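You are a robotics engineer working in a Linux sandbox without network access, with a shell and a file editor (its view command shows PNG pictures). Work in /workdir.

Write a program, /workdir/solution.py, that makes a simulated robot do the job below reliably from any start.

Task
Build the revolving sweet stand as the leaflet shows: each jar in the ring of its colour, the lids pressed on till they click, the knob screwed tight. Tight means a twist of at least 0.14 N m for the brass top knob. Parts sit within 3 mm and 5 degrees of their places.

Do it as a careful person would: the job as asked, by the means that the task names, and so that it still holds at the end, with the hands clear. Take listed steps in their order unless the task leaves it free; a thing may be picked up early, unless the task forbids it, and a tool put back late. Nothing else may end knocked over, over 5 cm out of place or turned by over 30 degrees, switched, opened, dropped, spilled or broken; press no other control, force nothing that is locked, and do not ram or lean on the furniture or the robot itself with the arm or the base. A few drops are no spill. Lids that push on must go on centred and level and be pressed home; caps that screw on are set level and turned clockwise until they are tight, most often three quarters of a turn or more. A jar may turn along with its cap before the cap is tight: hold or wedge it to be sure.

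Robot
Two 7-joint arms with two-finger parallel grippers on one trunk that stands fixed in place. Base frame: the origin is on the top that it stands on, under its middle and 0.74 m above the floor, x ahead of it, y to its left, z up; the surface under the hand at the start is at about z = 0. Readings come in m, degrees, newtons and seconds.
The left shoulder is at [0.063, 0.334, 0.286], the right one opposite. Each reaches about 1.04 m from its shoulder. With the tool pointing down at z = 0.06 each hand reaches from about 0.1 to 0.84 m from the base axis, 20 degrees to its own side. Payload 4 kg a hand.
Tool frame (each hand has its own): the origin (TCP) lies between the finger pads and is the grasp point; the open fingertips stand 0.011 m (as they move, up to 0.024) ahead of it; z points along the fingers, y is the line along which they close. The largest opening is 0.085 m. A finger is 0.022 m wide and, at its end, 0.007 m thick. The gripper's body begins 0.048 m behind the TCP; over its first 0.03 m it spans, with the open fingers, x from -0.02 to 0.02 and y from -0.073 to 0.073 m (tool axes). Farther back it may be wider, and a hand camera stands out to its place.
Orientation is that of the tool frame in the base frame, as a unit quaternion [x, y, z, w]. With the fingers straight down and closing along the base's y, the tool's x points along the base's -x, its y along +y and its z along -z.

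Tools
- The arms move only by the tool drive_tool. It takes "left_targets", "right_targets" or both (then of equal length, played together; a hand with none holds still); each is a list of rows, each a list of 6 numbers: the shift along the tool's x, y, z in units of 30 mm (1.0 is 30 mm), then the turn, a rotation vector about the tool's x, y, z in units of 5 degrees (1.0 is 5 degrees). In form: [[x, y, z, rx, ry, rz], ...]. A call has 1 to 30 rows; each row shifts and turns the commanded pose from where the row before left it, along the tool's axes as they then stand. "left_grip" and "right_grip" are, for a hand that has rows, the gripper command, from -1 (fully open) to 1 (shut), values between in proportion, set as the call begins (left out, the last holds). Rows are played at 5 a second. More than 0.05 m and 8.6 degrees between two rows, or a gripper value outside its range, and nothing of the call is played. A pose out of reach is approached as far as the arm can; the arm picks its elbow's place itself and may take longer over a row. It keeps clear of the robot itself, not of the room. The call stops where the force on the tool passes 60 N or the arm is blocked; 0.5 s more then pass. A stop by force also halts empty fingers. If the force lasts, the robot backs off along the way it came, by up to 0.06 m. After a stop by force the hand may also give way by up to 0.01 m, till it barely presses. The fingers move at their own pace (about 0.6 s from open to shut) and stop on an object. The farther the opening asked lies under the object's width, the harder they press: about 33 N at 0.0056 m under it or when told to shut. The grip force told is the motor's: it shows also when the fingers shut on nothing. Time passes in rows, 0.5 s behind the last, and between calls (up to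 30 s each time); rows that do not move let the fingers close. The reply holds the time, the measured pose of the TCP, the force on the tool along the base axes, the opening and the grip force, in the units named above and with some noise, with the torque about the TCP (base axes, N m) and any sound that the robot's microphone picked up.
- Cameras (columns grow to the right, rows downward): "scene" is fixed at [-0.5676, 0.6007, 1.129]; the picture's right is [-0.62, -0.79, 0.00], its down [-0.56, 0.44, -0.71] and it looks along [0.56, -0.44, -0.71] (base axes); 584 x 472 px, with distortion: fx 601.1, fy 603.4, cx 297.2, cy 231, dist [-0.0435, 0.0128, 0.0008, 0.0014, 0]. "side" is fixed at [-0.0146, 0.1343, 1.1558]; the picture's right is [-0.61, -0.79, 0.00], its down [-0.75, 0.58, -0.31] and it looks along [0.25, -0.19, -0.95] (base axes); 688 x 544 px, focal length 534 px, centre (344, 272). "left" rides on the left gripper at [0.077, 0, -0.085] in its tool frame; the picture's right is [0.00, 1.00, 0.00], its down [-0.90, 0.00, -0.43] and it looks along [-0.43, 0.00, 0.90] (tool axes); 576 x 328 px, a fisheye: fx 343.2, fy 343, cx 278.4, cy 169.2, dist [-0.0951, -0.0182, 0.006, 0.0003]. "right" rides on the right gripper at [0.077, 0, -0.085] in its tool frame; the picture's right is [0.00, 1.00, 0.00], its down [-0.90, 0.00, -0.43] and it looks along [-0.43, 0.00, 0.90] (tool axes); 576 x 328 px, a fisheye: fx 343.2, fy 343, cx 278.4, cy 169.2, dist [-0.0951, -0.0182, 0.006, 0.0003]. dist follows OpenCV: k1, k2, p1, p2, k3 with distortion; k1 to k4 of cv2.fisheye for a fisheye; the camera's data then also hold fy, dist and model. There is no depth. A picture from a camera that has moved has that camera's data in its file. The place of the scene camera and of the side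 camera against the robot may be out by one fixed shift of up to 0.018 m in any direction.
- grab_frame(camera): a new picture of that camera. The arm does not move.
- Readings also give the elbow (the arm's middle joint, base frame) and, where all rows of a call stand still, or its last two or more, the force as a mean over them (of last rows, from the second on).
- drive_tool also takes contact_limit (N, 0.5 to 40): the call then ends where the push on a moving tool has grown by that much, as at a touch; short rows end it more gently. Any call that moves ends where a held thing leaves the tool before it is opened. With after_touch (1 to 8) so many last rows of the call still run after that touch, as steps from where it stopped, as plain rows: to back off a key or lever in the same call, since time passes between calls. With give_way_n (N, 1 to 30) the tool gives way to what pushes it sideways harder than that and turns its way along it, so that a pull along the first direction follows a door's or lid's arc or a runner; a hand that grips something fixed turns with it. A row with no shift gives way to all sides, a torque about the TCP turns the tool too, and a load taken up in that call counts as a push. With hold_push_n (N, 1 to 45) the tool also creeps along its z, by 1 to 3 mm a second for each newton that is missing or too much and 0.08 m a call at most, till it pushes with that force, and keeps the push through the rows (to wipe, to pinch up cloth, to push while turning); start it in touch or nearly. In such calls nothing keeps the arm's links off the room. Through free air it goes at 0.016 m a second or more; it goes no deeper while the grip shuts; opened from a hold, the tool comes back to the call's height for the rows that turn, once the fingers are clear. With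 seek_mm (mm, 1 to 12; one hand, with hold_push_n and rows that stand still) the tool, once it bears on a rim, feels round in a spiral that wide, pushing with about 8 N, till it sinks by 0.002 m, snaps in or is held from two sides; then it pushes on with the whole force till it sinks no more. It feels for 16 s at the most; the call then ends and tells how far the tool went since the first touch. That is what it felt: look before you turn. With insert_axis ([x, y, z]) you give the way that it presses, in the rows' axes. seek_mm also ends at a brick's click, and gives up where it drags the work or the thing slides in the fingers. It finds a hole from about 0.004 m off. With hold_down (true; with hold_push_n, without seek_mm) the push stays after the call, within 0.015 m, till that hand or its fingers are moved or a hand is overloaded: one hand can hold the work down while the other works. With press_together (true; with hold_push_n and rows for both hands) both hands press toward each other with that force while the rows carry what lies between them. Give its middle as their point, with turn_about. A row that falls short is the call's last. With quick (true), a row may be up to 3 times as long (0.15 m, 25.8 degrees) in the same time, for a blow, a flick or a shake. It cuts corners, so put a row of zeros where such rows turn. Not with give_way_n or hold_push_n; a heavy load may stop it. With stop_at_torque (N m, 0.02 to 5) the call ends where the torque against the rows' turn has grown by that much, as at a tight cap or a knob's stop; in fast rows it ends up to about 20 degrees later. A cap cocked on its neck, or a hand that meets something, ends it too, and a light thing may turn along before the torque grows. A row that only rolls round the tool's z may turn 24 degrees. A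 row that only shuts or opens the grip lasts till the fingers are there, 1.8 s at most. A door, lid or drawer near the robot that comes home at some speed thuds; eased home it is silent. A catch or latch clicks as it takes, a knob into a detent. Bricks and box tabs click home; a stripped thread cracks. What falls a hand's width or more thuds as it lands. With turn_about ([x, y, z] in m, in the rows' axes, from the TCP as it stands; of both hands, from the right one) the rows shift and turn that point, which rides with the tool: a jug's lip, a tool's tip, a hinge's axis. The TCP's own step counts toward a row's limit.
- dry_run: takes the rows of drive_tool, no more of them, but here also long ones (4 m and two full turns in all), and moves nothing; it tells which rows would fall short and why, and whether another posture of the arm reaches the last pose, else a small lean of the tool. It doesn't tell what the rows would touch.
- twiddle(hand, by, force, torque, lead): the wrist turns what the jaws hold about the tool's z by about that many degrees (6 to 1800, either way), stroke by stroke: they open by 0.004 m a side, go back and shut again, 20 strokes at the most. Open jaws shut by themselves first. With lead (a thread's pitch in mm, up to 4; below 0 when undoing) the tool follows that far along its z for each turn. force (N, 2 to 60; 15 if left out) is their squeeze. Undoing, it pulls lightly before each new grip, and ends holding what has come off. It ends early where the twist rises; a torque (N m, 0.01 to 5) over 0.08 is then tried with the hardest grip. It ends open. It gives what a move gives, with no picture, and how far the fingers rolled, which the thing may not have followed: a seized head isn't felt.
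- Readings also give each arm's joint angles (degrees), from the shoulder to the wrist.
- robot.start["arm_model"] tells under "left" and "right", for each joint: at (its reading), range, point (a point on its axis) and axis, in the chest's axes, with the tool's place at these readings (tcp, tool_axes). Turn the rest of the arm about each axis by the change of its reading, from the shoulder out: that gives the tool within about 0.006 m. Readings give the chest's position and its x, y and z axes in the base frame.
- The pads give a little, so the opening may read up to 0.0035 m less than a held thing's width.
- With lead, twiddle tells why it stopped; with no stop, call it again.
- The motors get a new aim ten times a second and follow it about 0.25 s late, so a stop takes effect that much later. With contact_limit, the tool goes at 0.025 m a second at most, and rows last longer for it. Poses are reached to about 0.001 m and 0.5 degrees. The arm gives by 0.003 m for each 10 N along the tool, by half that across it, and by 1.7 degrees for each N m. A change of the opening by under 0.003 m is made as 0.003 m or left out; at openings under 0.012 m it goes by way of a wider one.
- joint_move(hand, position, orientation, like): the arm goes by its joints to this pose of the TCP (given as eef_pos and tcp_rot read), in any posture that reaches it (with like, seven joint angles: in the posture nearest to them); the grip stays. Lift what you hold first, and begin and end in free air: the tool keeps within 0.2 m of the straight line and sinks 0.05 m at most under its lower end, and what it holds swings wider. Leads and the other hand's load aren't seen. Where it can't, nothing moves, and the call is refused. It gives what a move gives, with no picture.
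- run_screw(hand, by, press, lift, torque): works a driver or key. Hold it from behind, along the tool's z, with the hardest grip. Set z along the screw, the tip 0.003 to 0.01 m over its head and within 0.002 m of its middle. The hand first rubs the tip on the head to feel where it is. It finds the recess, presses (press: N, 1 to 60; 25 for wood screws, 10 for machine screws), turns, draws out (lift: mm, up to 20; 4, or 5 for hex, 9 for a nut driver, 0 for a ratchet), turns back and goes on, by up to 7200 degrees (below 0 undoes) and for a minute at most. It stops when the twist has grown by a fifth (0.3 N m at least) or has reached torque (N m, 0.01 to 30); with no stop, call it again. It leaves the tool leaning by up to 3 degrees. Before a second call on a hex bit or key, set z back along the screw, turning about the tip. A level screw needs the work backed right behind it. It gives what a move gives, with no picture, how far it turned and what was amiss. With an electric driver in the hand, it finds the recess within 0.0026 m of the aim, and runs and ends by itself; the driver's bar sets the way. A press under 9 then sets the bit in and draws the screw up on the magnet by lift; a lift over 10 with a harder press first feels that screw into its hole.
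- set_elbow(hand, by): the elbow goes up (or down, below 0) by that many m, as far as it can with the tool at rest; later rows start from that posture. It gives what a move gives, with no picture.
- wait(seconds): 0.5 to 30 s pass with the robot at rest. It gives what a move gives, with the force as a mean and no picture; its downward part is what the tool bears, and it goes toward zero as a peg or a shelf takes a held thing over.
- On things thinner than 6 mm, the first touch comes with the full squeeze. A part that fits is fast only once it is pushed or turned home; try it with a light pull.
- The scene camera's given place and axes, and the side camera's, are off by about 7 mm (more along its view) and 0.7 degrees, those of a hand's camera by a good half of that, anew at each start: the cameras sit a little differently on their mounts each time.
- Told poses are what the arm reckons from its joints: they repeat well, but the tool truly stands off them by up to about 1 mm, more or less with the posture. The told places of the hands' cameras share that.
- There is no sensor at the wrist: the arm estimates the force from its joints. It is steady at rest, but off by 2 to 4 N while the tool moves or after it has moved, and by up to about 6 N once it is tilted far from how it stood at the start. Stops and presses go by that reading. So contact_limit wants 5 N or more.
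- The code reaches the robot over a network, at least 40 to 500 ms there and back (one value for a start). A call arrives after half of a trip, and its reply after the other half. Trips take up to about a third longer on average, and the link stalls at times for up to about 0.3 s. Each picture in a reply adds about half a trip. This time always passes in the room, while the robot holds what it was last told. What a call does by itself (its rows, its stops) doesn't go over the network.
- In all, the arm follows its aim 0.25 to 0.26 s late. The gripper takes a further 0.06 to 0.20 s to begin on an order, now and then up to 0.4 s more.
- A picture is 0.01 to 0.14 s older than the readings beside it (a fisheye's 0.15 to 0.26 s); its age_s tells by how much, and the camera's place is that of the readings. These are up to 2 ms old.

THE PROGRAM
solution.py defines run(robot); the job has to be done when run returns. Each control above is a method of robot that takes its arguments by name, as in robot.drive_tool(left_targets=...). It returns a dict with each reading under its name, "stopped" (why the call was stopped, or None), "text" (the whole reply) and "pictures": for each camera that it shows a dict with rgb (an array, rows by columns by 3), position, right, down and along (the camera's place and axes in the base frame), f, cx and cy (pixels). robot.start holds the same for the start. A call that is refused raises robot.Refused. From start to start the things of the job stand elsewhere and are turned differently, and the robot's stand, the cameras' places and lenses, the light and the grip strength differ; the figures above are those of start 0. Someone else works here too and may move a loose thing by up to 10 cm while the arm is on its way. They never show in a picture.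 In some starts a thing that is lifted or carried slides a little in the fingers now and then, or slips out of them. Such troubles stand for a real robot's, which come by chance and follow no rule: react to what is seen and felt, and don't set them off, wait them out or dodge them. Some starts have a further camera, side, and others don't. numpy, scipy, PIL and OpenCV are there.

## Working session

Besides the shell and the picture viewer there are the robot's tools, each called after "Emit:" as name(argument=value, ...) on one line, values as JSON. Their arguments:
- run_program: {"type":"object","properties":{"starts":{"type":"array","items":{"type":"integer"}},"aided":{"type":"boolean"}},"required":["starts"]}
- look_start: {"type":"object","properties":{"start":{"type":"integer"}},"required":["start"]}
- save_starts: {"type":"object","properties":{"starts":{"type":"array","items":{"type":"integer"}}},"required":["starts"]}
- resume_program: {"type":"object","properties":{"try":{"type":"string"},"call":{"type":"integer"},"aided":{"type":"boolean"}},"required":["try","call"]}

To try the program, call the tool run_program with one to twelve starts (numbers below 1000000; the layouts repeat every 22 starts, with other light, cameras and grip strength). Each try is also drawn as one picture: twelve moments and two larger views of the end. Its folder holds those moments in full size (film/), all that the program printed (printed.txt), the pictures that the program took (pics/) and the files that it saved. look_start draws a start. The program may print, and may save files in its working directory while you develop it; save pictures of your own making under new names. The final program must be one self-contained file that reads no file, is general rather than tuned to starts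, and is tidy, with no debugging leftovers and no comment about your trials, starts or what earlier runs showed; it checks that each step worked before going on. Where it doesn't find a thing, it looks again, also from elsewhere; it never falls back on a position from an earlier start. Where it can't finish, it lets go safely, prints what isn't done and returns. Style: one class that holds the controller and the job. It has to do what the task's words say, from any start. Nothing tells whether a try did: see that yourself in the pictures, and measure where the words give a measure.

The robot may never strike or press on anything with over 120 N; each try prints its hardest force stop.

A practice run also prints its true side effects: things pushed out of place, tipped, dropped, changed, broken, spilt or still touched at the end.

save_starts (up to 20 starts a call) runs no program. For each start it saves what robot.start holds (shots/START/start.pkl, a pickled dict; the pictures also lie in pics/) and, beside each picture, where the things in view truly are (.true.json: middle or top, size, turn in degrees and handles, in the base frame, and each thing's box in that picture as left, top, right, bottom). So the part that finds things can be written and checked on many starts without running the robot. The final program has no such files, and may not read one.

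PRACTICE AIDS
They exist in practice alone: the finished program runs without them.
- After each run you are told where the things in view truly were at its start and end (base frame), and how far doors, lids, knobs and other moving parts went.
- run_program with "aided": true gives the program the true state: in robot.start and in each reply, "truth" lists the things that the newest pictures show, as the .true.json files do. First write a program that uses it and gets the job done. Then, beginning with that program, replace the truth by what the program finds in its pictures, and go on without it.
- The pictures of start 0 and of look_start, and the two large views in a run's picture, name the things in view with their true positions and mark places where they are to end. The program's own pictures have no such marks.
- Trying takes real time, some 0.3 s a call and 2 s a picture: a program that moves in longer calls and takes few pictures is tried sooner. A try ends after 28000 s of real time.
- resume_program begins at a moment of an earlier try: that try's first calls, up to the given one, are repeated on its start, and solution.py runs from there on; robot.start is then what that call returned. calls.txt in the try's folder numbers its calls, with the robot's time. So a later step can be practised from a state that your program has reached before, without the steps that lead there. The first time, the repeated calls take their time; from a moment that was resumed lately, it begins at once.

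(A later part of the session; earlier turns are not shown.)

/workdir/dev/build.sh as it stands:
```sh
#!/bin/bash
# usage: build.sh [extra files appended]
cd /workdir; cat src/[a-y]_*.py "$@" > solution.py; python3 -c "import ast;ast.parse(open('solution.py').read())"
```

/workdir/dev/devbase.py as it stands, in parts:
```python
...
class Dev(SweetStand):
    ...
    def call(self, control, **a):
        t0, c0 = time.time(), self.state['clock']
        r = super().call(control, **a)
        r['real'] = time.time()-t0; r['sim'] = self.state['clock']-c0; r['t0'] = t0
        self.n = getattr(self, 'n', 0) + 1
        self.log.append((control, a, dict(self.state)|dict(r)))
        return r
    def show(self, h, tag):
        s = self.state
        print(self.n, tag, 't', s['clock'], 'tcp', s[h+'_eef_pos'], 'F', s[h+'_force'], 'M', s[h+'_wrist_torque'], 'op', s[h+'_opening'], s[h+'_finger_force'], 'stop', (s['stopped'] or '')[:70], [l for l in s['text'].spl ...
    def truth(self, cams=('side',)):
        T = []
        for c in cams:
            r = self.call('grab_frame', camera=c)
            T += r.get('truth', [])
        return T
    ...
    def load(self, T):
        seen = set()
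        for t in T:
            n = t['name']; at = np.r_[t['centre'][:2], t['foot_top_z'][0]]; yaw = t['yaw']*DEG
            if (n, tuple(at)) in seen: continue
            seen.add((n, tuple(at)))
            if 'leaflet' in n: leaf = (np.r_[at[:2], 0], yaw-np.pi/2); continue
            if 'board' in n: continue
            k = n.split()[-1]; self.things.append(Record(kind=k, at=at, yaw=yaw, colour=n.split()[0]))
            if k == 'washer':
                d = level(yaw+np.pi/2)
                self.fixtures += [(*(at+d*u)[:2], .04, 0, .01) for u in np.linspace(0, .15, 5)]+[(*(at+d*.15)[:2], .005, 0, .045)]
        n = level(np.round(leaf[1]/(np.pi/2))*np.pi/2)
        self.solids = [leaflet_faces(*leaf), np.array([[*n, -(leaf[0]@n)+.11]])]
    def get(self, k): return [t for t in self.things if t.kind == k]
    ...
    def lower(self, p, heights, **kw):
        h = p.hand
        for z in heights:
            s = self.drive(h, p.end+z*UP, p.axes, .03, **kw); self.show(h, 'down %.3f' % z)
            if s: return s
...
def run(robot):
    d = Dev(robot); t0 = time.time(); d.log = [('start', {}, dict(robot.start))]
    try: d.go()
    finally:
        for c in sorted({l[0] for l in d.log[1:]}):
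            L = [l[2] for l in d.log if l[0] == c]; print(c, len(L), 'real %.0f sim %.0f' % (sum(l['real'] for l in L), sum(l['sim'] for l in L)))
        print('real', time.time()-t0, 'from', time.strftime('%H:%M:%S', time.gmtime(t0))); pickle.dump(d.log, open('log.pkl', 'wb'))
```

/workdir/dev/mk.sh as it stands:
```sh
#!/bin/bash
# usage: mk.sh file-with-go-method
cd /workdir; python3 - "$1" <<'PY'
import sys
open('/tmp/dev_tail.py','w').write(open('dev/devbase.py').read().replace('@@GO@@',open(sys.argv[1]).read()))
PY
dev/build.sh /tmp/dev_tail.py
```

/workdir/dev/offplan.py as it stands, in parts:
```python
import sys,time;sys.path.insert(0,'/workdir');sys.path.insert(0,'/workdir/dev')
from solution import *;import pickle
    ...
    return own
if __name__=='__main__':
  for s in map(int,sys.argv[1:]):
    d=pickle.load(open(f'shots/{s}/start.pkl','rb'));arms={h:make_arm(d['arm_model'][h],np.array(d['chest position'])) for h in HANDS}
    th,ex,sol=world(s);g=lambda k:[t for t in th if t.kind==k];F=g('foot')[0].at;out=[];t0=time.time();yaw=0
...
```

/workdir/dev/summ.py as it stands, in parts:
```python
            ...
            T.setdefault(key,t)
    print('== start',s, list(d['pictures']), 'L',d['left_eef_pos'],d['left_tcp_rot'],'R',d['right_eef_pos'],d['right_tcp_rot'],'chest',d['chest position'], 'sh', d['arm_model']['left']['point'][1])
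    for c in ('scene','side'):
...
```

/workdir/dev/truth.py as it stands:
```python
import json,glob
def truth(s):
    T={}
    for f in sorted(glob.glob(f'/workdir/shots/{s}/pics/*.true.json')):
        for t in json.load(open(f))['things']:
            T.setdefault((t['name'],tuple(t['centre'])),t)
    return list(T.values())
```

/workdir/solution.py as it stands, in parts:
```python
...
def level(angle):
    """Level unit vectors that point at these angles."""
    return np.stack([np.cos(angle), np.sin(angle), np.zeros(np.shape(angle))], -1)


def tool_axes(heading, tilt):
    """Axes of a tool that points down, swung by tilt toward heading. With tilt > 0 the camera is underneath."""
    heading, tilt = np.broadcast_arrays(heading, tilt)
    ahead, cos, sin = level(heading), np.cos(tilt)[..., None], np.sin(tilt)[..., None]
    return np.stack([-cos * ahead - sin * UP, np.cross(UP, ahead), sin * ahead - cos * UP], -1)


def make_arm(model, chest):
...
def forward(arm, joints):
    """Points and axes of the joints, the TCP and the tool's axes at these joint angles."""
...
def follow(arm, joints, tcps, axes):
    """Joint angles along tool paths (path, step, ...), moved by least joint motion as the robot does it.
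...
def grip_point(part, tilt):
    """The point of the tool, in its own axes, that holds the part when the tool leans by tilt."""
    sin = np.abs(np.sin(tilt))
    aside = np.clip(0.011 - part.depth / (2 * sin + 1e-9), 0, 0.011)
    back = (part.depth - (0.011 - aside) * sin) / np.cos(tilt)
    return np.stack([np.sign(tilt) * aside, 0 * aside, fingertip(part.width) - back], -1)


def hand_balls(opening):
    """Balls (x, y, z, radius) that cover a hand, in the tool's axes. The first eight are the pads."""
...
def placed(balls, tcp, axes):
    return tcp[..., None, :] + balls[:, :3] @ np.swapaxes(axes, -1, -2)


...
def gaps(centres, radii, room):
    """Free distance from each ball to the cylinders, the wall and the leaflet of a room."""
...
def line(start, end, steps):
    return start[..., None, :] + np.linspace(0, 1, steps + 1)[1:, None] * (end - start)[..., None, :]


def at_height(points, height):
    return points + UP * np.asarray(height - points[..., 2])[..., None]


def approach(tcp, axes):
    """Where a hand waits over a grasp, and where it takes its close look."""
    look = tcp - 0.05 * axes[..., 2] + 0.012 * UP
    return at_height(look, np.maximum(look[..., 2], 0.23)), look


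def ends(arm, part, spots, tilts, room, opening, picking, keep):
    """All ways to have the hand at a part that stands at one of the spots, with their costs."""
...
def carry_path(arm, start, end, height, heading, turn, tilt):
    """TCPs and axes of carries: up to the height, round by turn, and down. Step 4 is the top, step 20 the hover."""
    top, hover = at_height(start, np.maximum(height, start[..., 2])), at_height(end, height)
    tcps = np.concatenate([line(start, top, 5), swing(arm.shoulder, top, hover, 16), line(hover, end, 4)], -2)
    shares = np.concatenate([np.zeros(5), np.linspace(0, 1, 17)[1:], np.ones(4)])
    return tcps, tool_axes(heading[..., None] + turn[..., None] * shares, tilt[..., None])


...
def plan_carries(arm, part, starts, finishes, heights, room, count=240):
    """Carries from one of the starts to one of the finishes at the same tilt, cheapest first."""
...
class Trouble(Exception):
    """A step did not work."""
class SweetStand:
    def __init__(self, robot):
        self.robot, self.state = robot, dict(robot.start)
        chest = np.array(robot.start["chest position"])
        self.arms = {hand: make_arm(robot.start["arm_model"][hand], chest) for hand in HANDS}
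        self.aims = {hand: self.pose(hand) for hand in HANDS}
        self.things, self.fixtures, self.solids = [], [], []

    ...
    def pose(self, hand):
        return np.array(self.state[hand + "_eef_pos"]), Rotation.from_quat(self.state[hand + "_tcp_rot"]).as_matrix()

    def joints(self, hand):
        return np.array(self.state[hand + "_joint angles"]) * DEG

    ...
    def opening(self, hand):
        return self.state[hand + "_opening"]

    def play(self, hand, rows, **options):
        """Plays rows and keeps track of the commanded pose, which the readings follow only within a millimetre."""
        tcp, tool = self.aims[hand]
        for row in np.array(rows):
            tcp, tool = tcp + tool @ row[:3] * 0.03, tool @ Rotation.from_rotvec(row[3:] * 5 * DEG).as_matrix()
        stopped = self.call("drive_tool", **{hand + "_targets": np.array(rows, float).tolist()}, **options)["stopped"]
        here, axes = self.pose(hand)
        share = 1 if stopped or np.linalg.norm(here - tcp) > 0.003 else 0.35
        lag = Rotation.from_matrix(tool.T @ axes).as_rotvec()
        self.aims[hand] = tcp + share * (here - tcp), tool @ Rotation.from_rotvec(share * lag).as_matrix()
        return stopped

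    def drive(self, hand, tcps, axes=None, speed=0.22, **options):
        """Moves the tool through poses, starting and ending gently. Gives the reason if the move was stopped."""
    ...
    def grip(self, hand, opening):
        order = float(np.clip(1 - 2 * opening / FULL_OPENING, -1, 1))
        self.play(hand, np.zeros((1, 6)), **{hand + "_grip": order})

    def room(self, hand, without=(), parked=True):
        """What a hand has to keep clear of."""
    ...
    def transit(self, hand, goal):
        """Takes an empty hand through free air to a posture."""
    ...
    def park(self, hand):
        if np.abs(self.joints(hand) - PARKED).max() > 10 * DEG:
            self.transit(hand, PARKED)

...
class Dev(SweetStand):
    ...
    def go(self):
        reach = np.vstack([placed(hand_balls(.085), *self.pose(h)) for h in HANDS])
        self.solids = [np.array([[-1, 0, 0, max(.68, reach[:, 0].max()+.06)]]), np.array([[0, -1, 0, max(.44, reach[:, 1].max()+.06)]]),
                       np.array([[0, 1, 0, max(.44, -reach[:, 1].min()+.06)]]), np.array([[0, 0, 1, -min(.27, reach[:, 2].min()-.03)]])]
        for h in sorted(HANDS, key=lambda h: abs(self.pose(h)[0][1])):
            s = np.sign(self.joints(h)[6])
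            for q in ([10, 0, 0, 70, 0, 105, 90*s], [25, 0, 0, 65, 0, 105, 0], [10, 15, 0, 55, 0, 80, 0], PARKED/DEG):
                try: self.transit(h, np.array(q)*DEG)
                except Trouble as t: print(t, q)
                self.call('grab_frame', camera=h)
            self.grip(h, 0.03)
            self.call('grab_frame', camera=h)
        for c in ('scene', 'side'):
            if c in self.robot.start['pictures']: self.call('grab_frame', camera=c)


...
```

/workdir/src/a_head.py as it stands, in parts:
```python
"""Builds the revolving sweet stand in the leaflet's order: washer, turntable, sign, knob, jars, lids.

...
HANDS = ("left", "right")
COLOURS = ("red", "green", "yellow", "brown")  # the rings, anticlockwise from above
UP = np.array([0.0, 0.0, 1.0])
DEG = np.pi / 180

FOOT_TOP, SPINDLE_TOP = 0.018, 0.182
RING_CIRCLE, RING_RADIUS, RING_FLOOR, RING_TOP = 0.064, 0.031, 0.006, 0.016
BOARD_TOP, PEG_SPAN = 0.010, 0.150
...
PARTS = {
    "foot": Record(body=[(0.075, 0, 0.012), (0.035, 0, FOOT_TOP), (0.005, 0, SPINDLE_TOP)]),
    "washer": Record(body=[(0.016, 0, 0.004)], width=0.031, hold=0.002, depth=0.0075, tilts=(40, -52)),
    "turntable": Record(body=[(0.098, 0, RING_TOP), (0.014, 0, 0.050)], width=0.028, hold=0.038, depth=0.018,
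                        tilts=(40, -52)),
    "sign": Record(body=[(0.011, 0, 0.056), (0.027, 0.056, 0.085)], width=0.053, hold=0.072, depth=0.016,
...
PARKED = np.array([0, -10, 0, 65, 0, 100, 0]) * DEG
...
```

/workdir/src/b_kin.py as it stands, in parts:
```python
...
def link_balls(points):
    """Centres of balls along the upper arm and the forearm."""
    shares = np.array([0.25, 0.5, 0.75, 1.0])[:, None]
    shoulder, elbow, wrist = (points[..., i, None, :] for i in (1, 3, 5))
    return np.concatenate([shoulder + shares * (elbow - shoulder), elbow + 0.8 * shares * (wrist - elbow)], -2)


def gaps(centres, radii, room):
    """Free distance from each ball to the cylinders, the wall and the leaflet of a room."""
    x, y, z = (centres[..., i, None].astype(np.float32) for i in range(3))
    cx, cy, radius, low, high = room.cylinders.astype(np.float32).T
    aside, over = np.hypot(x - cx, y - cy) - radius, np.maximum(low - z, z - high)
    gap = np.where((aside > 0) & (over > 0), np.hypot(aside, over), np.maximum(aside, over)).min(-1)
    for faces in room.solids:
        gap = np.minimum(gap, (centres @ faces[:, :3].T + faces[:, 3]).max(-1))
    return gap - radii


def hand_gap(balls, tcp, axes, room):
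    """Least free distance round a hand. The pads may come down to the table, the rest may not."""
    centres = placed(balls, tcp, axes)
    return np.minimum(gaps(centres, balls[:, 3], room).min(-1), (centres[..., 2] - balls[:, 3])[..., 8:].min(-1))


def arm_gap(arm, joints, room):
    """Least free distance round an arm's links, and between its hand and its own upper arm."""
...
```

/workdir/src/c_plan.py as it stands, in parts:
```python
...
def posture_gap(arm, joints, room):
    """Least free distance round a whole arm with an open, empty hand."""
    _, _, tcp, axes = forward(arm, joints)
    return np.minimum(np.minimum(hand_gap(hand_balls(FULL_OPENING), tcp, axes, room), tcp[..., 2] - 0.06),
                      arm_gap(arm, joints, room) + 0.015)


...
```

```bash
cd /workdir && python3 - <<'EOF'
s=open('src/a_head.py').read()
s=s.replace('''FOOT_TOP, SPINDLE_TOP = 0.018, 0.182
RING_CIRCLE, RING_RADIUS, RING_FLOOR, RING_TOP = 0.064, 0.031, 0.006, 0.016''','''SEATS = {"washer": 0.030, "turntable": 0.034, "sign": 0.084, "knob": 0.170}  # heights on the spindle
SPINDLE_TOP = 0.182
RING_CIRCLE, RING_RADIUS, RING_FLOOR, RING_TOP = 0.064, 0.031, 0.006, 0.016''')
s=s.replace("(0.035, 0, FOOT_TOP)","(0.05, 0, 0.024), (0.025, 0, 0.030)")
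open('src/a_head.py','w').write(s)
EOF
cat > dev/go_full.py <<'EOF'
    def tt(self, t):
        T = [u for u in self.state['truth'] if u['name'] == t.name]
        if not T: return None
        return min(T, key=lambda u: np.linalg.norm(np.array(u['centre'])-t.at))
    def sync(self):
        for t in self.things:
            u = self.tt(t)
            if u is None: continue
            at = np.r_[u['centre'][:2], u['centre'][2]-u['size'][2]/2]
            if t.kind == 'lid' and any(o is not t and o.kind == 'lid' and np.linalg.norm(o.at-at) < .02 for o in self.things): continue
            if np.linalg.norm(at-t.at) > .004: print('   MOVED', t.name, t.at, at, 'tilt', u['tilt'])
            t.at, t.yaw = at, u['yaw']*DEG
    def held(self, t, h):
        tcp = self.pose(h)[0]
        T = [u for u in self.state['truth'] if u['name'] == t.name]
        if not T: return None, 0
        u = min(T, key=lambda u: np.linalg.norm(np.array(u['centre'])-tcp))
        return np.r_[u['centre'][:2], u['centre'][2]-u['size'][2]/2], u['tilt']
    def snap(self, h, tag):
        self.call('grab_frame', camera=h); self.log[-1][2]['tag'] = tag
    def plan(self, t, goals, heights, tilts=None):
        part = PARTS[t.kind]; best = []
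        for h in HANDS:
            rm = self.room(h, [t]); tl = tilts or part.tilts
            a = ends(self.arms[h], part, t.at[None], tl, rm, min(part.width+.022, .085), True, 2)
            if not len(a.cost): continue
            b = ends(self.arms[h], part, goals, tl, rm, part.width+.01, False, 1)
            a.cost += .8*abs(a.tilt)
            for p in plan_carries(self.arms[h], part, a, b, heights, rm)[:1]:
                p.hand = h; best.append(p)
        return min(best, key=lambda p: p.cost) if best else None
    def spots(self, t):
        P = np.array([(x, y, 0) for x in np.arange(.2, .6, .03) for y in np.arange(-.4, .4, .03)])
        rm = self.room('left', [t]); g = gaps(P+UP*.008, 0, rm)
        ok = (g > .07) & (np.linalg.norm(P-self.get('foot')[0].at, axis=1) > .18) & np.all([np.linalg.norm((P-a.shoulder)[:, :2], axis=1) > .3 for a in self.arms.values()], 0)
        P = P[ok]; return P[np.argsort(np.linalg.norm(P-t.at, axis=1))[:12:3]]
    def take(self, t, goals, heights, tilts=None):
        part = PARTS[t.kind]
        for attempt in range(4):
            self.sync()
            p = self.plan(t, goals, heights, tilts)
            if p is None:
                print('NO PLAN', t.name); S = self.spots(t)
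                q = self.take(t, S, (.11, .2)); self.hover(q, t, S[q.spot]); self.put(q, t, S[q.spot]); continue
            h = p.hand; arm = self.arms[h]
            print('==', self.n, t.name, h, 'tilt', round(p.tilt/DEG), 'head', round(p.heading/DEG), 'turn', round(p.turn/DEG), 'cost', round(float(p.cost), 2))
            axes = tool_axes(p.heading, p.tilt); above, look = approach(p.tcp, axes)
            path = np.concatenate([line(p.tcp, look, 3), line(look, above, 4)])
            route, _ = follow(arm, p.joints[None], path[None], np.broadcast_to(axes, (1, 7, 3, 3)))
            self.park(HANDS[h == 'left'])
            self.transit(h, route[0, -1])
            self.drive(h, [above, look], axes, **{h+'_grip': 1-2*min(part.width+.022, .085)/.085})
            self.snap(h, 'look '+t.name)
            old = t.at; self.sync()
            if np.linalg.norm(old-t.at) > .004: self.drive(h, above); continue
            self.drive(h, p.tcp, axes, .08)
            self.grip(h, 0); self.show(h, 'gripped')
            self.snap(h, 'gripped '+t.name)
            p.tcps, p.ax = carry_path(arm, p.tcp, p.end, np.array(p.height), np.array(p.heading), np.array(p.turn), np.array(p.tilt))
            self.drive(h, p.tcps[:5], p.ax[:5], .12); self.show(h, 'lifted')
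            if self.opening(h) < part.width-.006 or self.state['stopped']:
                print('LOST at lift'); self.grip(h, .06); self.drive(h, at_height(self.pose(h)[0], .23)); self.snap(h, 'lost'); continue
            return p
        raise Trouble('take')
    def hover(self, p, t, goal):
        h = p.hand; part = PARTS[t.kind]
        self.drive(h, p.tcps[5:21], p.ax[5:21]); p.axes = p.ax[20]
        if self.opening(h) < part.width-.006 or self.state['stopped']:
            self.show(h, 'LOST on way'); self.grip(h, .06); self.snap(h, 'lost'); t.at = self.held(t, h)[0]; raise Trouble('lost')
        self.snap(h, 'hover '+t.name)
        p.offset = part.hold*UP-p.axes@grip_point(part, p.tilt)
        at, tilt = self.held(t, h)
        if at is not None:
            slip = self.pose(h)[0]-at-p.offset; print('   in hand', slip*1000, 'tilt', tilt)
            p.offset = p.offset+slip*(np.abs(slip) > .0012)
    def down(self, p, t, at, speed=.03, **kw):
        s = self.drive(p.hand, at+p.offset, p.axes, speed, **kw); self.tell(p, t, 'down %.3f' % at[2]); return s
    def tell(self, p, t, tag):
        self.show(p.hand, tag+' z %.4f' % self.z(p)+' true %s %s' % self.held(t, p.hand))
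    def z(self, p): return (self.pose(p.hand)[0]-p.offset)[2]
    def seek(self, p, t, force=10):
        self.play(p.hand, np.zeros((3, 6)), hold_push_n=force, seek_mm=5, insert_axis=(p.axes.T@-UP).tolist()); self.aims[p.hand] = self.pose(p.hand); self.tell(p, t, 'seek')
        return self.pose(p.hand)[0]-p.offset
    def release(self, p, t, goal):
        h = p.hand; self.grip(h, PARTS[t.kind].width+.012)
        self.drive(h, at_height(self.aims[h][0], max(.24, p.height)), None, .15)
        t.at = goal; self.snap(h, 'after '+t.name); self.sync(); u = self.tt(t); print('   END', t.name, t.at, u and u['tilt'])
    def put(self, p, t, goal):
        self.down(p, t, goal+.012*UP, .12); self.down(p, t, goal-.004*UP, contact_limit=6); self.release(p, t, goal)
    def err(self):
        a = self.rng.uniform(0, 6.28); e = level(a)*self.off; print('   offset', e*1000); return e
    def thread(self, t):
        F = self.get('foot')[0]; seat = SEATS[t.kind]
        p = self.take(t, (F.at+UP*(seat+.004))[None], (.2,)); self.hover(p, t, None); F.at = np.r_[self.tt(F)['centre'][:2], 0]
        xy = F.at+self.err()
        for k in range(4):
            if not self.down(p, t, xy+UP*.155, contact_limit=6): break
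            xy = self.seek(p, t)*[1, 1, 0]
        else: raise Trouble('no thread')
        self.down(p, t, xy+UP*(seat+.015), .08); self.down(p, t, xy+UP*(seat-.003), contact_limit=6)
        self.release(p, t, F.at+UP*seat)
    def screw(self, t):
        F = self.get('foot')[0]
        p = self.take(t, (F.at+UP*.171)[None], (.2,), (0,)); self.hover(p, t, None); F.at = np.r_[self.tt(F)['centre'][:2], 0]; h = p.hand
        xy = F.at+self.err()
        self.down(p, t, xy+UP*.165, contact_limit=6)
        if self.z(p) > .1805 and self.off > .0018: self.seek(p, t)
        for k in range(6):
            y = self.tt(t)['yaw'], self.tt(F)['yaw']
            r = self.call('twiddle', hand=h, by=360, force=15, torque=.2, lead=1.25); self.aims[h] = self.pose(h)
            self.tell(p, t, 'twiddle'); print('   yaws', y, self.tt(t)['yaw'], self.tt(F)['yaw'], r['stopped'])
            if r['stopped'] or 'twist' in r['text']: break
        self.grip(h, 0)
        for k in range(2):
            self.play(h, [[0]*6]*3+[[0, 0, 0, 0, 0, .6]]*10, hold_push_n=15, stop_at_torque=.2); self.aims[h] = self.pose(h)
            self.tell(p, t, 'final'); print('   yaws', self.tt(t)['yaw'], self.tt(F)['yaw'])
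        self.release(p, t, F.at+UP*.17)
    def ring(self, colour):
        T = self.get('turntable')[0]; u = self.tt(T)
        if u: T.at[:2], T.yaw = u['centre'][:2], u['yaw']*DEG
        return T.at+RING_CIRCLE*level(T.yaw+np.pi/4+COLOURS.index(colour)*np.pi/2)+UP*RING_FLOOR
    def jar(self, t):
        p = self.take(t, self.ring(t.colour)[None], (.135, .21)); self.hover(p, t, None)
        goal = self.ring(t.colour)+self.err()
        self.down(p, t, goal+UP*.02, .1); self.down(p, t, goal-UP*.004, contact_limit=6)
        if self.z(p) > goal[2]+.003:
            goal[:2] = self.seek(p, t)[:2]; self.down(p, t, goal-UP*.004, contact_limit=6)
        self.release(p, t, goal)
    def lid(self, t, j):
        p = self.take(t, (j.at+UP*.075)[None], (.16, .21)); self.hover(p, t, None); h = p.hand
        j.at = self.held(j, h)[0]; goal = j.at+UP*.075+self.err()
        self.down(p, t, goal+UP*.015, .1); self.down(p, t, goal-UP*.004, contact_limit=6)
        if self.off > .0018 and self.z(p) > goal[2]+.005: self.seek(p, t)
        for f in (15, 25, 40):
            self.play(h, np.zeros((4, 6)), hold_push_n=f); self.aims[h] = self.pose(h); self.tell(p, t, 'press %d' % f)
            if 'click' in self.state['text']: break
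        self.release(p, t, goal)
    def go(self):
        self.n = 0
        T0 = list(self.state['truth'])
        key = int(self.state['left_eef_pos'][0]*1e4); self.rng = np.random.default_rng(key)
        self.off = OFFS.get(key, 0)*1e-3; print('OFFSET', self.off)
        reach = np.vstack([placed(hand_balls(.085), *self.pose(h)) for h in HANDS])
        self.solids = [np.array([[-1, 0, 0, max(.68, reach[:, 0].max()+.06)]]), np.array([[0, -1, 0, max(.44, reach[:, 1].max()+.06)]]),
                       np.array([[0, 1, 0, max(.44, -reach[:, 1].min()+.06)]]), np.array([[0, 0, 1, -min(.27, reach[:, 2].min()-.03)]])]
        for h in sorted(HANDS, key=lambda h: abs(self.pose(h)[0][1])):
            s = np.sign(self.joints(h)[6])
            for q in ([10, 0, 0, 70, 0, 105, 90*s], [25, 0, 0, 65, 0, 105, 0], PARKED/DEG):
                self.transit(h, np.array(q)*DEG); self.snap(h, 'survey')
        for c in ('scene', 'side'):
            if c in self.robot.start['pictures']: self.snap(c, 'survey')
        T = self.state['truth']; T = T+[u for u in T0 if 'lid' not in u['name'] and u['name'] not in [v['name'] for v in T]]
        self.load(T); print(len(self.things), 'things')
        lids = self.get('lid'); jars = self.get('jar')
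        jobs = [(self.thread, self.get(k)[0]) for k in ('washer', 'turntable', 'sign')]+[(self.screw, self.get('knob')[0])]+[(self.jar, j) for j in jars]+[(self.lid, l, j) for l, j in zip(lids, jars)]
        for f, *a in jobs:
            for k in range(2):
                try: f(*a); break
                except Trouble as e:
                    print('TROUBLE', e)
                    if 'lost' not in str(e): return
                    for h in HANDS: self.drive(h, at_height(self.aims[h][0], max(.25, self.aims[h][0][2])))
        for h in HANDS: self.park(h); self.snap(h, 'final')

OFFS = @@OFFS@@
EOF
sed -i "s/self.things.append(Record(kind=k, at=at, yaw=yaw, colour=n.split()\[0\]))/self.things.append(Record(kind=k, at=at, yaw=yaw, colour=n.split()[0], name=n))/" dev/devbase.py
python3 - <<'EOF'
import pickle
offs=dict(zip([0,1,2,3,4,5,6,7,11,12,14,21],[0,1,2,3,1.5,0,2.5,1,0,4,2,0]))
O={int(pickle.load(open(f'shots/{s}/start.pkl','rb'))['left_eef_pos'][0]*1e4):o for s,o in offs.items()};print(len(O))
s=open('dev/go_full.py').read().replace('@@OFFS@@',str(O));open('dev/go_full.py','w').write(s)
EOF
dev/mk.sh dev/go_full.py
cat > dev/fake.py <<'EOF'
"""A purely kinematic stand-in robot, to shake out coding errors and time the planner."""
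import sys,pickle,resource,copy;sys.path.insert(0,'/workdir');sys.path.insert(0,'/workdir/dev')
import solution as S;from solution import *;from truth import truth
class Fake:
    class Refused(Exception):pass
    def __init__(s,n):
        s.start=pickle.load(open(f'/workdir/shots/{n}/start.pkl','rb'));s.T=truth(n);s.start['truth']=s.T;s.st=dict(s.start)
        s.arms={h:make_arm(s.start['arm_model'][h],np.array(s.start['chest position'])) for h in HANDS};s.q={h:np.array(s.st[h+'_joint angles'])*DEG for h in HANDS};s.hold={h:None for h in HANDS}
    def rep(s,dt):
        s.st['clock']+=dt
        for h in HANDS:
            _,_,t,a=forward(s.arms[h],s.q[h]);s.st.update({h+'_eef_pos':t.round(4).tolist(),h+'_tcp_rot':Rotation.from_matrix(a).as_quat().tolist(),h+'_joint angles':(s.q[h]/DEG).tolist()})
            if s.hold[h]: u,o=s.hold[h];u['centre']=(t+a@o).tolist()
        return dict(s.st,text='',pictures={},truth=copy.deepcopy(s.T))
    def joint_move(s,hand,position,orientation,like):
        dt=.8+abs(np.array(like)-s.q[hand]/DEG).max()/20;s.q[hand]=np.array(like)*DEG;return s.rep(dt)
    def twiddle(s,**k): return s.rep(10)
    def grab_frame(s,camera): return dict(stopped=None,text='',truth=copy.deepcopy(s.T),pictures={camera:s.start['pictures'][camera]})
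    def drive_tool(s,**k):
        h='left' if 'left_targets' in k else 'right';_,_,t,a=forward(s.arms[h],s.q[h]);P=[];A=[]
        rows=np.array(k[h+'_targets']);assert len(rows)<=30 and np.linalg.norm(rows[:,:3],axis=1).max()<5/3 and np.linalg.norm(rows[:,3:],axis=1).max()<1.72
        if h+'_grip' in k:
            o=.085*(1-k[h+'_grip'])/2;s.hold[h]=None
            if o<.005:
                u=min(s.T,key=lambda u:np.linalg.norm(u['centre']-t)+('foot' in u['name'] or 'board' in u['name']));o=PARTS[u['name'].split()[-1]].width;s.hold[h]=(u,a.T@(u['centre']-t))
            s.st[h+'_opening']=o
        for r in rows: t=t+a@r[:3]*.03;a=a@Rotation.from_rotvec(r[3:]*5*DEG).as_matrix();P+=[t]*2;A+=[a]*2
        s.q[h]=follow(s.arms[h],s.q[h][None],np.array(P)[None],np.array(A)[None])[0][0,-1]
        return s.rep(.6+.2*len(rows))
if __name__=='__main__':
    import os;os.chdir('/tmp');f=Fake(int(sys.argv[1]));S.run(f);print('clock',f.st['clock'],'MB',resource.getrusage(0).ru_maxrss/1e3)
EOF
python3 dev/fake.py 0 | grep -v '^[0-9]\|^   ' ; python3 dev/fake.py 3 | grep -v '^[0-9]\|^   '
```

```text
12
OFFSET 0.0
== 15 brass thrust washer right tilt 40 head 150 turn -30 cost 4.05
== 32 sweet stand turntable right tilt 40 head 0 turn -15 cost 1.94
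== 49 sweet stand sign left tilt 0 head 195 turn -75 cost 0.01
NO PLAN brass top knob
== 67 brass top knob left tilt 30 head 255 turn -75 cost 0.42
== 83 brass top knob right tilt 0 head 135 turn -15 cost 0.76
== 108 red sweet jar right tilt 15 head 60 turn 75 cost 0.37
== 124 green sweet jar right tilt 15 head 240 turn -15 cost 0.56
== 140 yellow sweet jar right tilt 15 head 300 turn 30 cost 0.55
== 155 brown sweet jar left tilt 30 head 300 turn 90 cost 1.0
== 172 sweet jar lid left tilt -15 head 105 turn 30 cost 0.87
== 189 sweet jar lid left tilt 15 head 240 turn 30 cost 2.17
== 207 sweet jar lid right tilt -58 head 0 turn 150 cost 2.41
== 227 sweet jar lid right tilt 0 head 165 turn 45 cost 0.88
drive_tool 134 real 1 sim 223
grab_frame 62 real 0 sim 0
joint_move 49 real 0 sim 141
twiddle 6 real 0 sim 60
real 8.282566785812378 from 09:47:48
clock 424.2917563592507 MB 294.808
OFFSET 0.003
== 15 brass thrust washer right tilt 40 head 165 turn -15 cost 4.11
== 31 sweet stand turntable left tilt 40 head 210 turn -30 cost 1.95
== 49 sweet stand sign left tilt 0 head 180 turn 0 cost 0.02
== 65 brass top knob right tilt 0 head 135 turn -15 cost 1.05
== 92 red sweet jar right tilt 30 head 105 turn 45 cost 0.43
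== 107 green sweet jar right tilt 15 head 195 turn 30 cost 0.23
== 121 yellow sweet jar left tilt 15 head 330 turn -15 cost 0.55
NO PLAN brown sweet jar
== 138 brown sweet jar right tilt 15 head 180 turn 30 cost 0.22
NO PLAN brown sweet jar
== 155 brown sweet jar right tilt 0 head 300 turn 0 cost 0.01
== 169 brown sweet jar left tilt -45 head 75 turn 120 cost 3.88
== 186 sweet jar lid right tilt 15 head 75 turn 90 cost 0.76
TROUBLE the left arm finds no free way
drive_tool 95 real 1 sim 156
grab_frame 48 real 0 sim 0
joint_move 37 real 0 sim 111
twiddle 6 real 0 sim 60
real 8.659080505371094 from 09:47:57
clock 327.38847497030844 MB 321.048
```

```bash
cd /workdir && python3 - <<'EOF'
s=open('src/b_kin.py').read()
old=s[s.index('def gaps('):s.index('def hand_gap(')]
new='''def gaps(centres, radii, room, far=0.13):
    """Free distance from each ball to the cylinders, the wall and the leaflet of a room, up to far."""
    x, y, z = np.ascontiguousarray(np.moveaxis(centres, -1, 0), np.float32)
    gap = np.full(x.shape, far, np.float32)
    least, most = (f([x, y, z], axis=tuple(range(1, x.ndim + 1)), initial=i) for f, i in ((np.min, 9), (np.max, -9)))
    cx, cy, radius, low, high = room.cylinders.T
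    apart = np.maximum(np.column_stack([cx - radius, cy - radius, low]) - most,
                       least - np.column_stack([cx + radius, cy + radius, high]))
    for cx, cy, radius, low, high in room.cylinders[apart.max(1) < far].tolist():
        aside, over = np.sqrt((x - cx) ** 2 + (y - cy) ** 2) - radius, np.maximum(low - z, z - high)
        outside = np.sqrt(np.maximum(aside, 0) ** 2 + np.maximum(over, 0) ** 2)
        gap = np.minimum(gap, outside + np.minimum(np.maximum(aside, over), 0))
    for faces in room.solids:
        gap = np.minimum(gap, np.max([a * x + b * y + c * z + d for a, b, c, d in faces.tolist()], axis=0))
    return gap - radii


'''
open('src/b_kin.py','w').write(s.replace(old,new))
EOF
dev/mk.sh dev/go_full.py; python3 dev/fake.py 3 | grep -v '^[0-9]\|^   '; python3 -c "
import sys;sys.path.insert(0,'dev')
from truth import truth
for t in truth(3): print(t['name'],t['centre'],t['yaw'])"
```

```text
OFFSET 0.003
== 15 brass thrust washer right tilt 40 head 165 turn -15 cost 4.11
== 31 sweet stand turntable left tilt 40 head 210 turn -30 cost 1.95
== 49 sweet stand sign left tilt 0 head 180 turn 0 cost 0.02
== 65 brass top knob right tilt 0 head 135 turn -15 cost 1.05
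== 92 red sweet jar right tilt 30 head 105 turn 45 cost 0.43
== 107 green sweet jar right tilt 15 head 195 turn 30 cost 0.23
== 121 yellow sweet jar left tilt 15 head 330 turn -15 cost 0.55
NO PLAN brown sweet jar
== 138 brown sweet jar right tilt 15 head 180 turn 30 cost 0.22
NO PLAN brown sweet jar
== 155 brown sweet jar right tilt 0 head 300 turn 0 cost 0.01
== 169 brown sweet jar left tilt -45 head 75 turn 120 cost 3.88
== 186 sweet jar lid right tilt 15 head 75 turn 90 cost 0.76
TROUBLE the left arm finds no free way
drive_tool 95 real 1 sim 156
grab_frame 48 real 0 sim 0
joint_move 37 real 0 sim 111
twiddle 6 real 0 sim 60
real 4.797362804412842 from 09:48:26
clock 327.38847497030844 MB 149.968
sweet stand foot [0.186, -0.14, 0.091] -116.0
brass thrust washer [0.121, 0.235, 0.02] -90.0
sweet stand turntable [0.276, 0.086, 0.025] -91.0
red sweet jar [0.412, -0.363, 0.041] -29.0
green sweet jar [0.361, -0.235, 0.041] 137.0
yellow sweet jar [0.389, -0.12, 0.041] -36.0
brown sweet jar [0.27, -0.448, 0.041] 84.0
sweet stand sign [0.118, 0.012, 0.043] 120.0
sweet jar lid [0.231, -0.55, 0.014] 50.0
sweet jar lid [0.278, -0.331, 0.014] -128.0
sweet jar lid [0.35, -0.547, 0.014] -12.0
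sweet jar lid [0.138, -0.441, 0.014] 40.0
brass top knob [0.196, 0.336, 0.011] 101.0
sweet stand leaflet [0.585, -0.175, 0.133] -90.0
```

View /workdir/v/plan0.png

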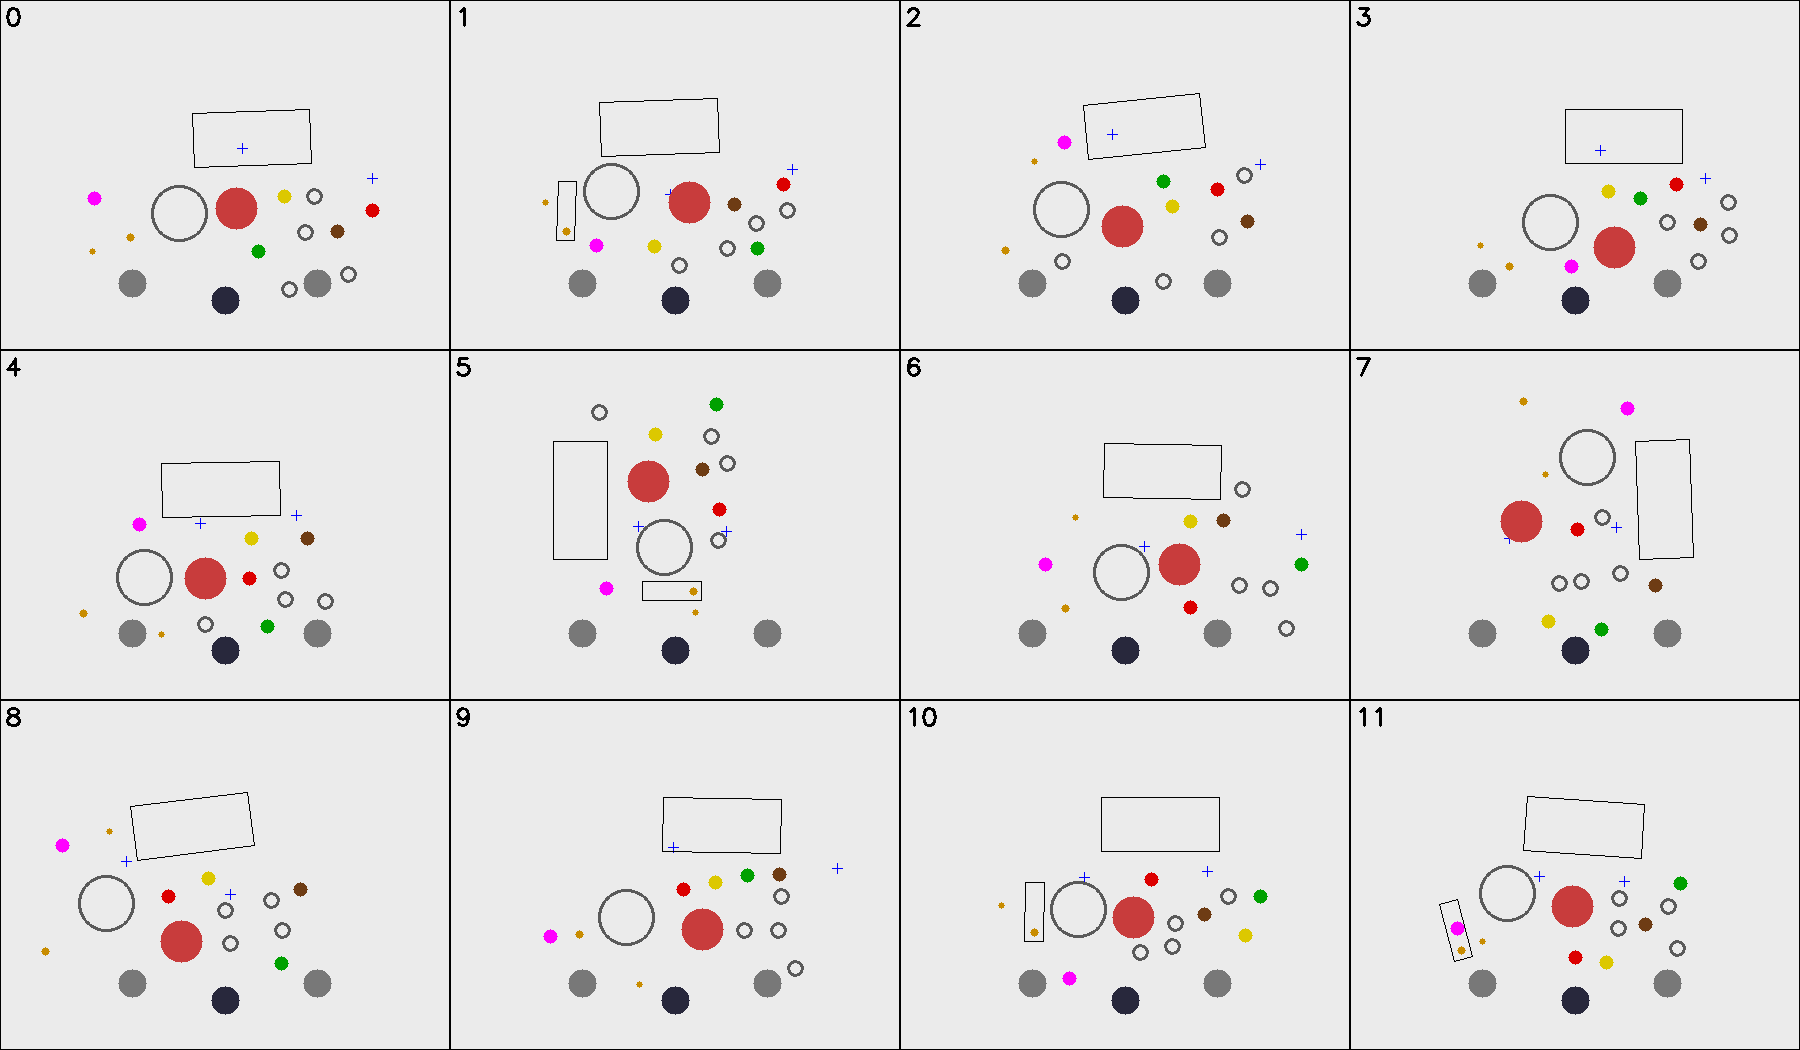

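```bash
cd /workdir && cat > dev/t.py <<'EOF'
from fake import *
old=S.plan_transits
def pt(arm,a,b,room):
    r=old(arm,a,b,room)
    if not r:
        print('FAIL',a/DEG,b/DEG,posture_gap(arm,np.array([a,b]),room),forward(arm,a)[2],arm_gap(arm,a,room))
        print(posture_gap(arm,line(a,a+(b-a)*[0,1,1,1,1,1,0],20),room));print(posture_gap(arm,line(a,b,20),room))
    return r
S.plan_transits=pt
import os;os.chdir('/tmp');S.run(Fake(3))
EOF
python3 dev/t.py | grep -A3 FAIL
```

```text
FAIL [ 100.6113   45.1063   -4.7264   68.4537 -138.7248  -92.7014   52.3981] [  0. -10.   0.  65.   0. 100.   0.] [0.0085 0.078 ] [ 0.1393 -0.1837  0.24  ] 0.01701437309384346
[-0.0196 -0.0413 -0.0646 -0.0775 -0.0622 -0.0972 -0.0596 -0.0765 -0.0671 -0.0486 -0.0168 -0.024  -0.0338 -0.0383 -0.0548 -0.0589 -0.0569 -0.0512 -0.0355 -0.0052]
[-0.0202 -0.0175  0.008   0.0152 -0.0272 -0.0716 -0.0492 -0.018   0.014   0.0514  0.0731  0.078   0.078   0.078   0.078   0.078   0.078   0.078   0.078   0.078 ]
TROUBLE the left arm finds no free way
```

```bash
cd /workdir && python3 - <<'EOF'
import pickle,re
offs=dict(zip([0,1,2,8,4,5,6,7,11,12,14,21],[0,1,2,3,1.5,0,2.5,1,0,4,2,0]))
O={int(pickle.load(open(f'shots/{s}/start.pkl','rb'))['left_eef_pos'][0]*1e4):o for s,o in offs.items()};print(len(O))
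s=open('dev/go_full.py').read();s=s[:s.index('OFFS = ')]+'OFFS = '+str(O)+'\n';open('dev/go_full.py','w').write(s)
EOF
dev/mk.sh dev/go_full.py; for s in 1 2 8 4 5 6 7 11 12 14 21; do python3 dev/fake.py $s 2>&1 | grep -v '^[0-9]\|^   \|real' | sed -e 's/sweet stand //; s/sweet //; s/head.*cost//; s/== [0-9]* //;s/tilt //;s/brass [a-z]* //' | tr '\n' '|'; echo; done; (while true; do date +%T; free -m | sed -n 2p; ps aux | grep -c 'pytho[n]'; sleep 120; done > /tmp/mem.log 2>&1 &)
```

```text
12
OFFSET 0.001|washer right 40  4.06|turntable right 40  1.94|sign right 0  0.02|knob left 0  0.78|red jar right 15  0.55|green jar left 15  0.66|yellow jar right 15  0.28|brown jar left 15  0.42|jar lid left 0  0.91|jar lid right 15  1.38|jar lid right 15  0.94|jar lid left 15  0.83|clock 403.4017309457882 MB 114.74|
OFFSET 0.002|washer right 40  4.08|turntable right 40  1.96|sign left 0  0.05|knob left 0  0.66|red jar right 15  0.61|green jar right 15  0.58|yellow jar right 15  0.59|brown jar left -30  1.02|jar lid right 0  2.03|jar lid left -15  1.78|jar lid right 15  1.49|jar lid left 0  0.84|clock 398.7715539069278 MB 115.108|
OFFSET 0.003|washer left 40  4.05|turntable right 40  1.95|sign left -15  0.23|knob left 0  0.65|red jar left 15  0.51|green jar left 30  0.74|yellow jar right 0  1.66|brown jar right 15  1.06|jar lid left 0  0.91|jar lid left 15  0.95|jar lid right 0  1.17|jar lid left -15  1.14|clock 422.1554092094339 MB 115.632|
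OFFSET 0.0015|Traceback (most recent call last):|  File "/workdir/dev/fake.py", line 31, in <module>|  File "/workdir/solution.py", line 759, in run|  File "/workdir/solution.py", line 738, in go|  File "/workdir/solution.py", line 498, in transit|solution.Trouble: the right arm finds no free way|
OFFSET 0.0|washer left 40  4.05|turntable right 40  1.95|sign right 15  0.23|knob left 0  0.66|red jar left 15  0.89|green jar right 45  1.09|yellow jar left -30  0.75|brown jar right 15  0.68|jar lid left 0  2.01|jar lid right -15  1.47|jar lid right -15  0.86|jar lid left -30  1.86|clock 433.158679676724 MB 116.932|
OFFSET 0.0025|washer right 40  4.08|turntable right 40  1.94|sign right -15  0.23|knob left 0  0.65|red jar right 30  1.53|green jar right 15  0.53|yellow jar left -15  0.71|brown jar left -45  3.19|jar lid right 15  1.24|jar lid left -30  1.61|jar lid right 15  1.22|jar lid right 15  1.29|clock 392.7879055486342 MB 115.004|
OFFSET 0.001|Traceback (most recent call last):|  File "/workdir/dev/fake.py", line 31, in <module>|  File "/workdir/solution.py", line 759, in run|  File "/workdir/solution.py", line 738, in go|  File "/workdir/solution.py", line 498, in transit|solution.Trouble: the left arm finds no free way|
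OFFSET 0.0|washer left -52  4.86|turntable left 40  1.95|sign left 15  0.29|knob right 0  0.78|red jar right 15  0.53|green jar right 15  0.69|yellow jar right 15  0.54|brown jar left 15  0.39|jar lid right 15  0.84|jar lid right 0  0.94|jar lid left -15  1.0|jar lid left -15  0.89|clock 394.0415879315584 MB 115.332|
OFFSET 0.004|washer right 40  4.06|turntable left 40  1.94|sign left 15  0.22|knob left 0  1.81|red jar right 15  0.23|green jar left 45  0.99|yellow jar right -15  1.18|brown jar left 15  0.93|jar lid left 0  0.73|jar lid left 30  1.23|jar lid right 0  1.26|jar lid right 15  1.04|clock 395.0370242619154 MB 116.164|
OFFSET 0.002|Traceback (most recent call last):|  File "/workdir/dev/fake.py", line 31, in <module>|  File "/workdir/solution.py", line 759, in run|  File "/workdir/solution.py", line 738, in go|  File "/workdir/solution.py", line 498, in transit|solution.Trouble: the right arm finds no free way|
OFFSET 0.0|washer right 40  4.06|turntable right 40  1.94|sign right 0  0.01|knob left 0  1.74|red jar left 15  0.79|green jar right 30  0.61|yellow jar left 15  0.98|brown jar right 15  0.66|jar lid left 15  0.87|jar lid left 0  1.68|jar lid right 0  2.38|jar lid left -15  0.99|clock 399.8490306755045 MB 114.52|
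```

```bash
cd /workdir && sed -i 's/Fake(3)/Fake(int(sys.argv[1]))/' dev/t.py; for s in 4 7 14; do python3 dev/t.py $s 2>&1| grep -A2 FAIL; done
```

```text
FAIL [-33.5  33.  -74.8  82.8  31.7  87.9 140.2] [ 10.   0.   0.  70.   0. 105.  90.] [-0.0568  0.0699] [ 0.4788 -0.2559  0.3244] -0.07184533774852753
[-0.0509 -0.0448 -0.0387 -0.0325 -0.0262 -0.0199 -0.0135 -0.0071 -0.0182 -0.0296 -0.0402 -0.0501 -0.0592 -0.0675 -0.0753 -0.0863 -0.0964 -0.1056 -0.1139 -0.1214]
[-0.0442 -0.032  -0.0202 -0.009   0.0017  0.0118  0.0212  0.0299  0.0379  0.0451  0.0515  0.0571  0.0618  0.0657  0.0686  0.0702  0.0708  0.071   0.0707  0.0699]
FAIL [131.1 -31.7  79.1  94.   31.1  92.2 127.5] [ 10.   0.   0.  70.   0. 105.  90.] [-0.0807  0.0697] [0.3969 0.2328 0.3535] -0.09571816027164459
[-0.0735 -0.0661 -0.0587 -0.0511 -0.0435 -0.0358 -0.028  -0.0201 -0.0122 -0.0042  0.0038  0.012   0.0201  0.0284  0.0078 -0.0146 -0.0333 -0.047  -0.0544 -0.0548]
[-0.0877 -0.0915 -0.0922 -0.09   -0.0851 -0.0779 -0.0686 -0.0576 -0.0453 -0.032  -0.0182 -0.0043  0.0094  0.0224  0.0344  0.0452  0.0543  0.0615  0.0667  0.0697]
FAIL [-37.5  32.9 -78.   84.2  32.1  88.4 140.8] [ 10.   0.   0.  70.   0. 105.  90.] [-0.0693  0.0696] [ 0.4705 -0.2707  0.3277] -0.08428962528705597
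[-0.0627 -0.0561 -0.0494 -0.0426 -0.0357 -0.0288 -0.0218 -0.0225 -0.0348 -0.0462 -0.0569 -0.0668 -0.0759 -0.0842 -0.095  -0.1059 -0.1159 -0.1249 -0.1329 -0.1398]
[-0.0559 -0.0428 -0.0302 -0.0181 -0.0065  0.0044  0.0147  0.0242  0.0329  0.0409  0.048   0.0542  0.0595  0.0638  0.0672  0.0696  0.0703  0.0705  0.0703  0.0696]
```

```bash
cd /workdir && python3 - <<'EOF'
s=open('dev/go_full.py').read()
s=s.replace("reach = np.vstack([placed(hand_balls(.085), *self.pose(h)) for h in HANDS])","reach = np.vstack([placed(hand_balls(.085), *self.pose(h)) for h in HANDS]+[link_balls(forward(self.arms[h], self.joints(h))[0]) for h in HANDS])").replace("max()+.06","max()+.08").replace("min()+.06","min()+.08")
open('dev/go_full.py','w').write(s)
EOF
dev/mk.sh dev/go_full.py; for s in 4 7 14; do python3 dev/fake.py $s 2>&1 | grep -v '^[0-9]\|^   \|real' | sed -e 's/sweet stand //; s/sweet //; s/head.*cost//; s/== [0-9]* //;s/tilt //;s/brass [a-z]* //' | tr '\n' '|'; echo; done
```

```text
OFFSET 0.0015|washer left 40  4.05|turntable left 40  1.95|sign left 0  0.02|NO PLAN knob|knob right 15  0.27|knob left 0  0.89|red jar left 15  0.33|green jar left 15  0.61|yellow jar right 15  0.6|brown jar right 15  0.66|jar lid right 15  1.21|jar lid left 0  1.36|jar lid left 0  1.33|jar lid left 15  1.75|clock 411.2509407378815 MB 141.176|
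OFFSET 0.001|washer left 40  4.12|turntable right 40  1.94|sign right -30  0.43|knob left 0  0.66|red jar left 15  0.4|green jar left 15  0.43|yellow jar left 30  0.87|brown jar left 15  1.58|jar lid left 0  0.86|jar lid left 0  0.85|jar lid left 15  2.03|jar lid right -15  1.06|clock 407.2084973045931 MB 116.092|
OFFSET 0.002|washer right 40  4.06|turntable left 40  1.95|sign right 0  0.0|NO PLAN knob|knob left 30  1.56|knob left 0  0.7|red jar right 15  0.34|green jar right 15  0.74|yellow jar right 15  0.55|brown jar left -15  0.92|jar lid left 15  0.93|jar lid left 15  2.03|jar lid left 15  0.96|jar lid left -15  0.76|clock 412.78995374280925 MB 145.256|
```

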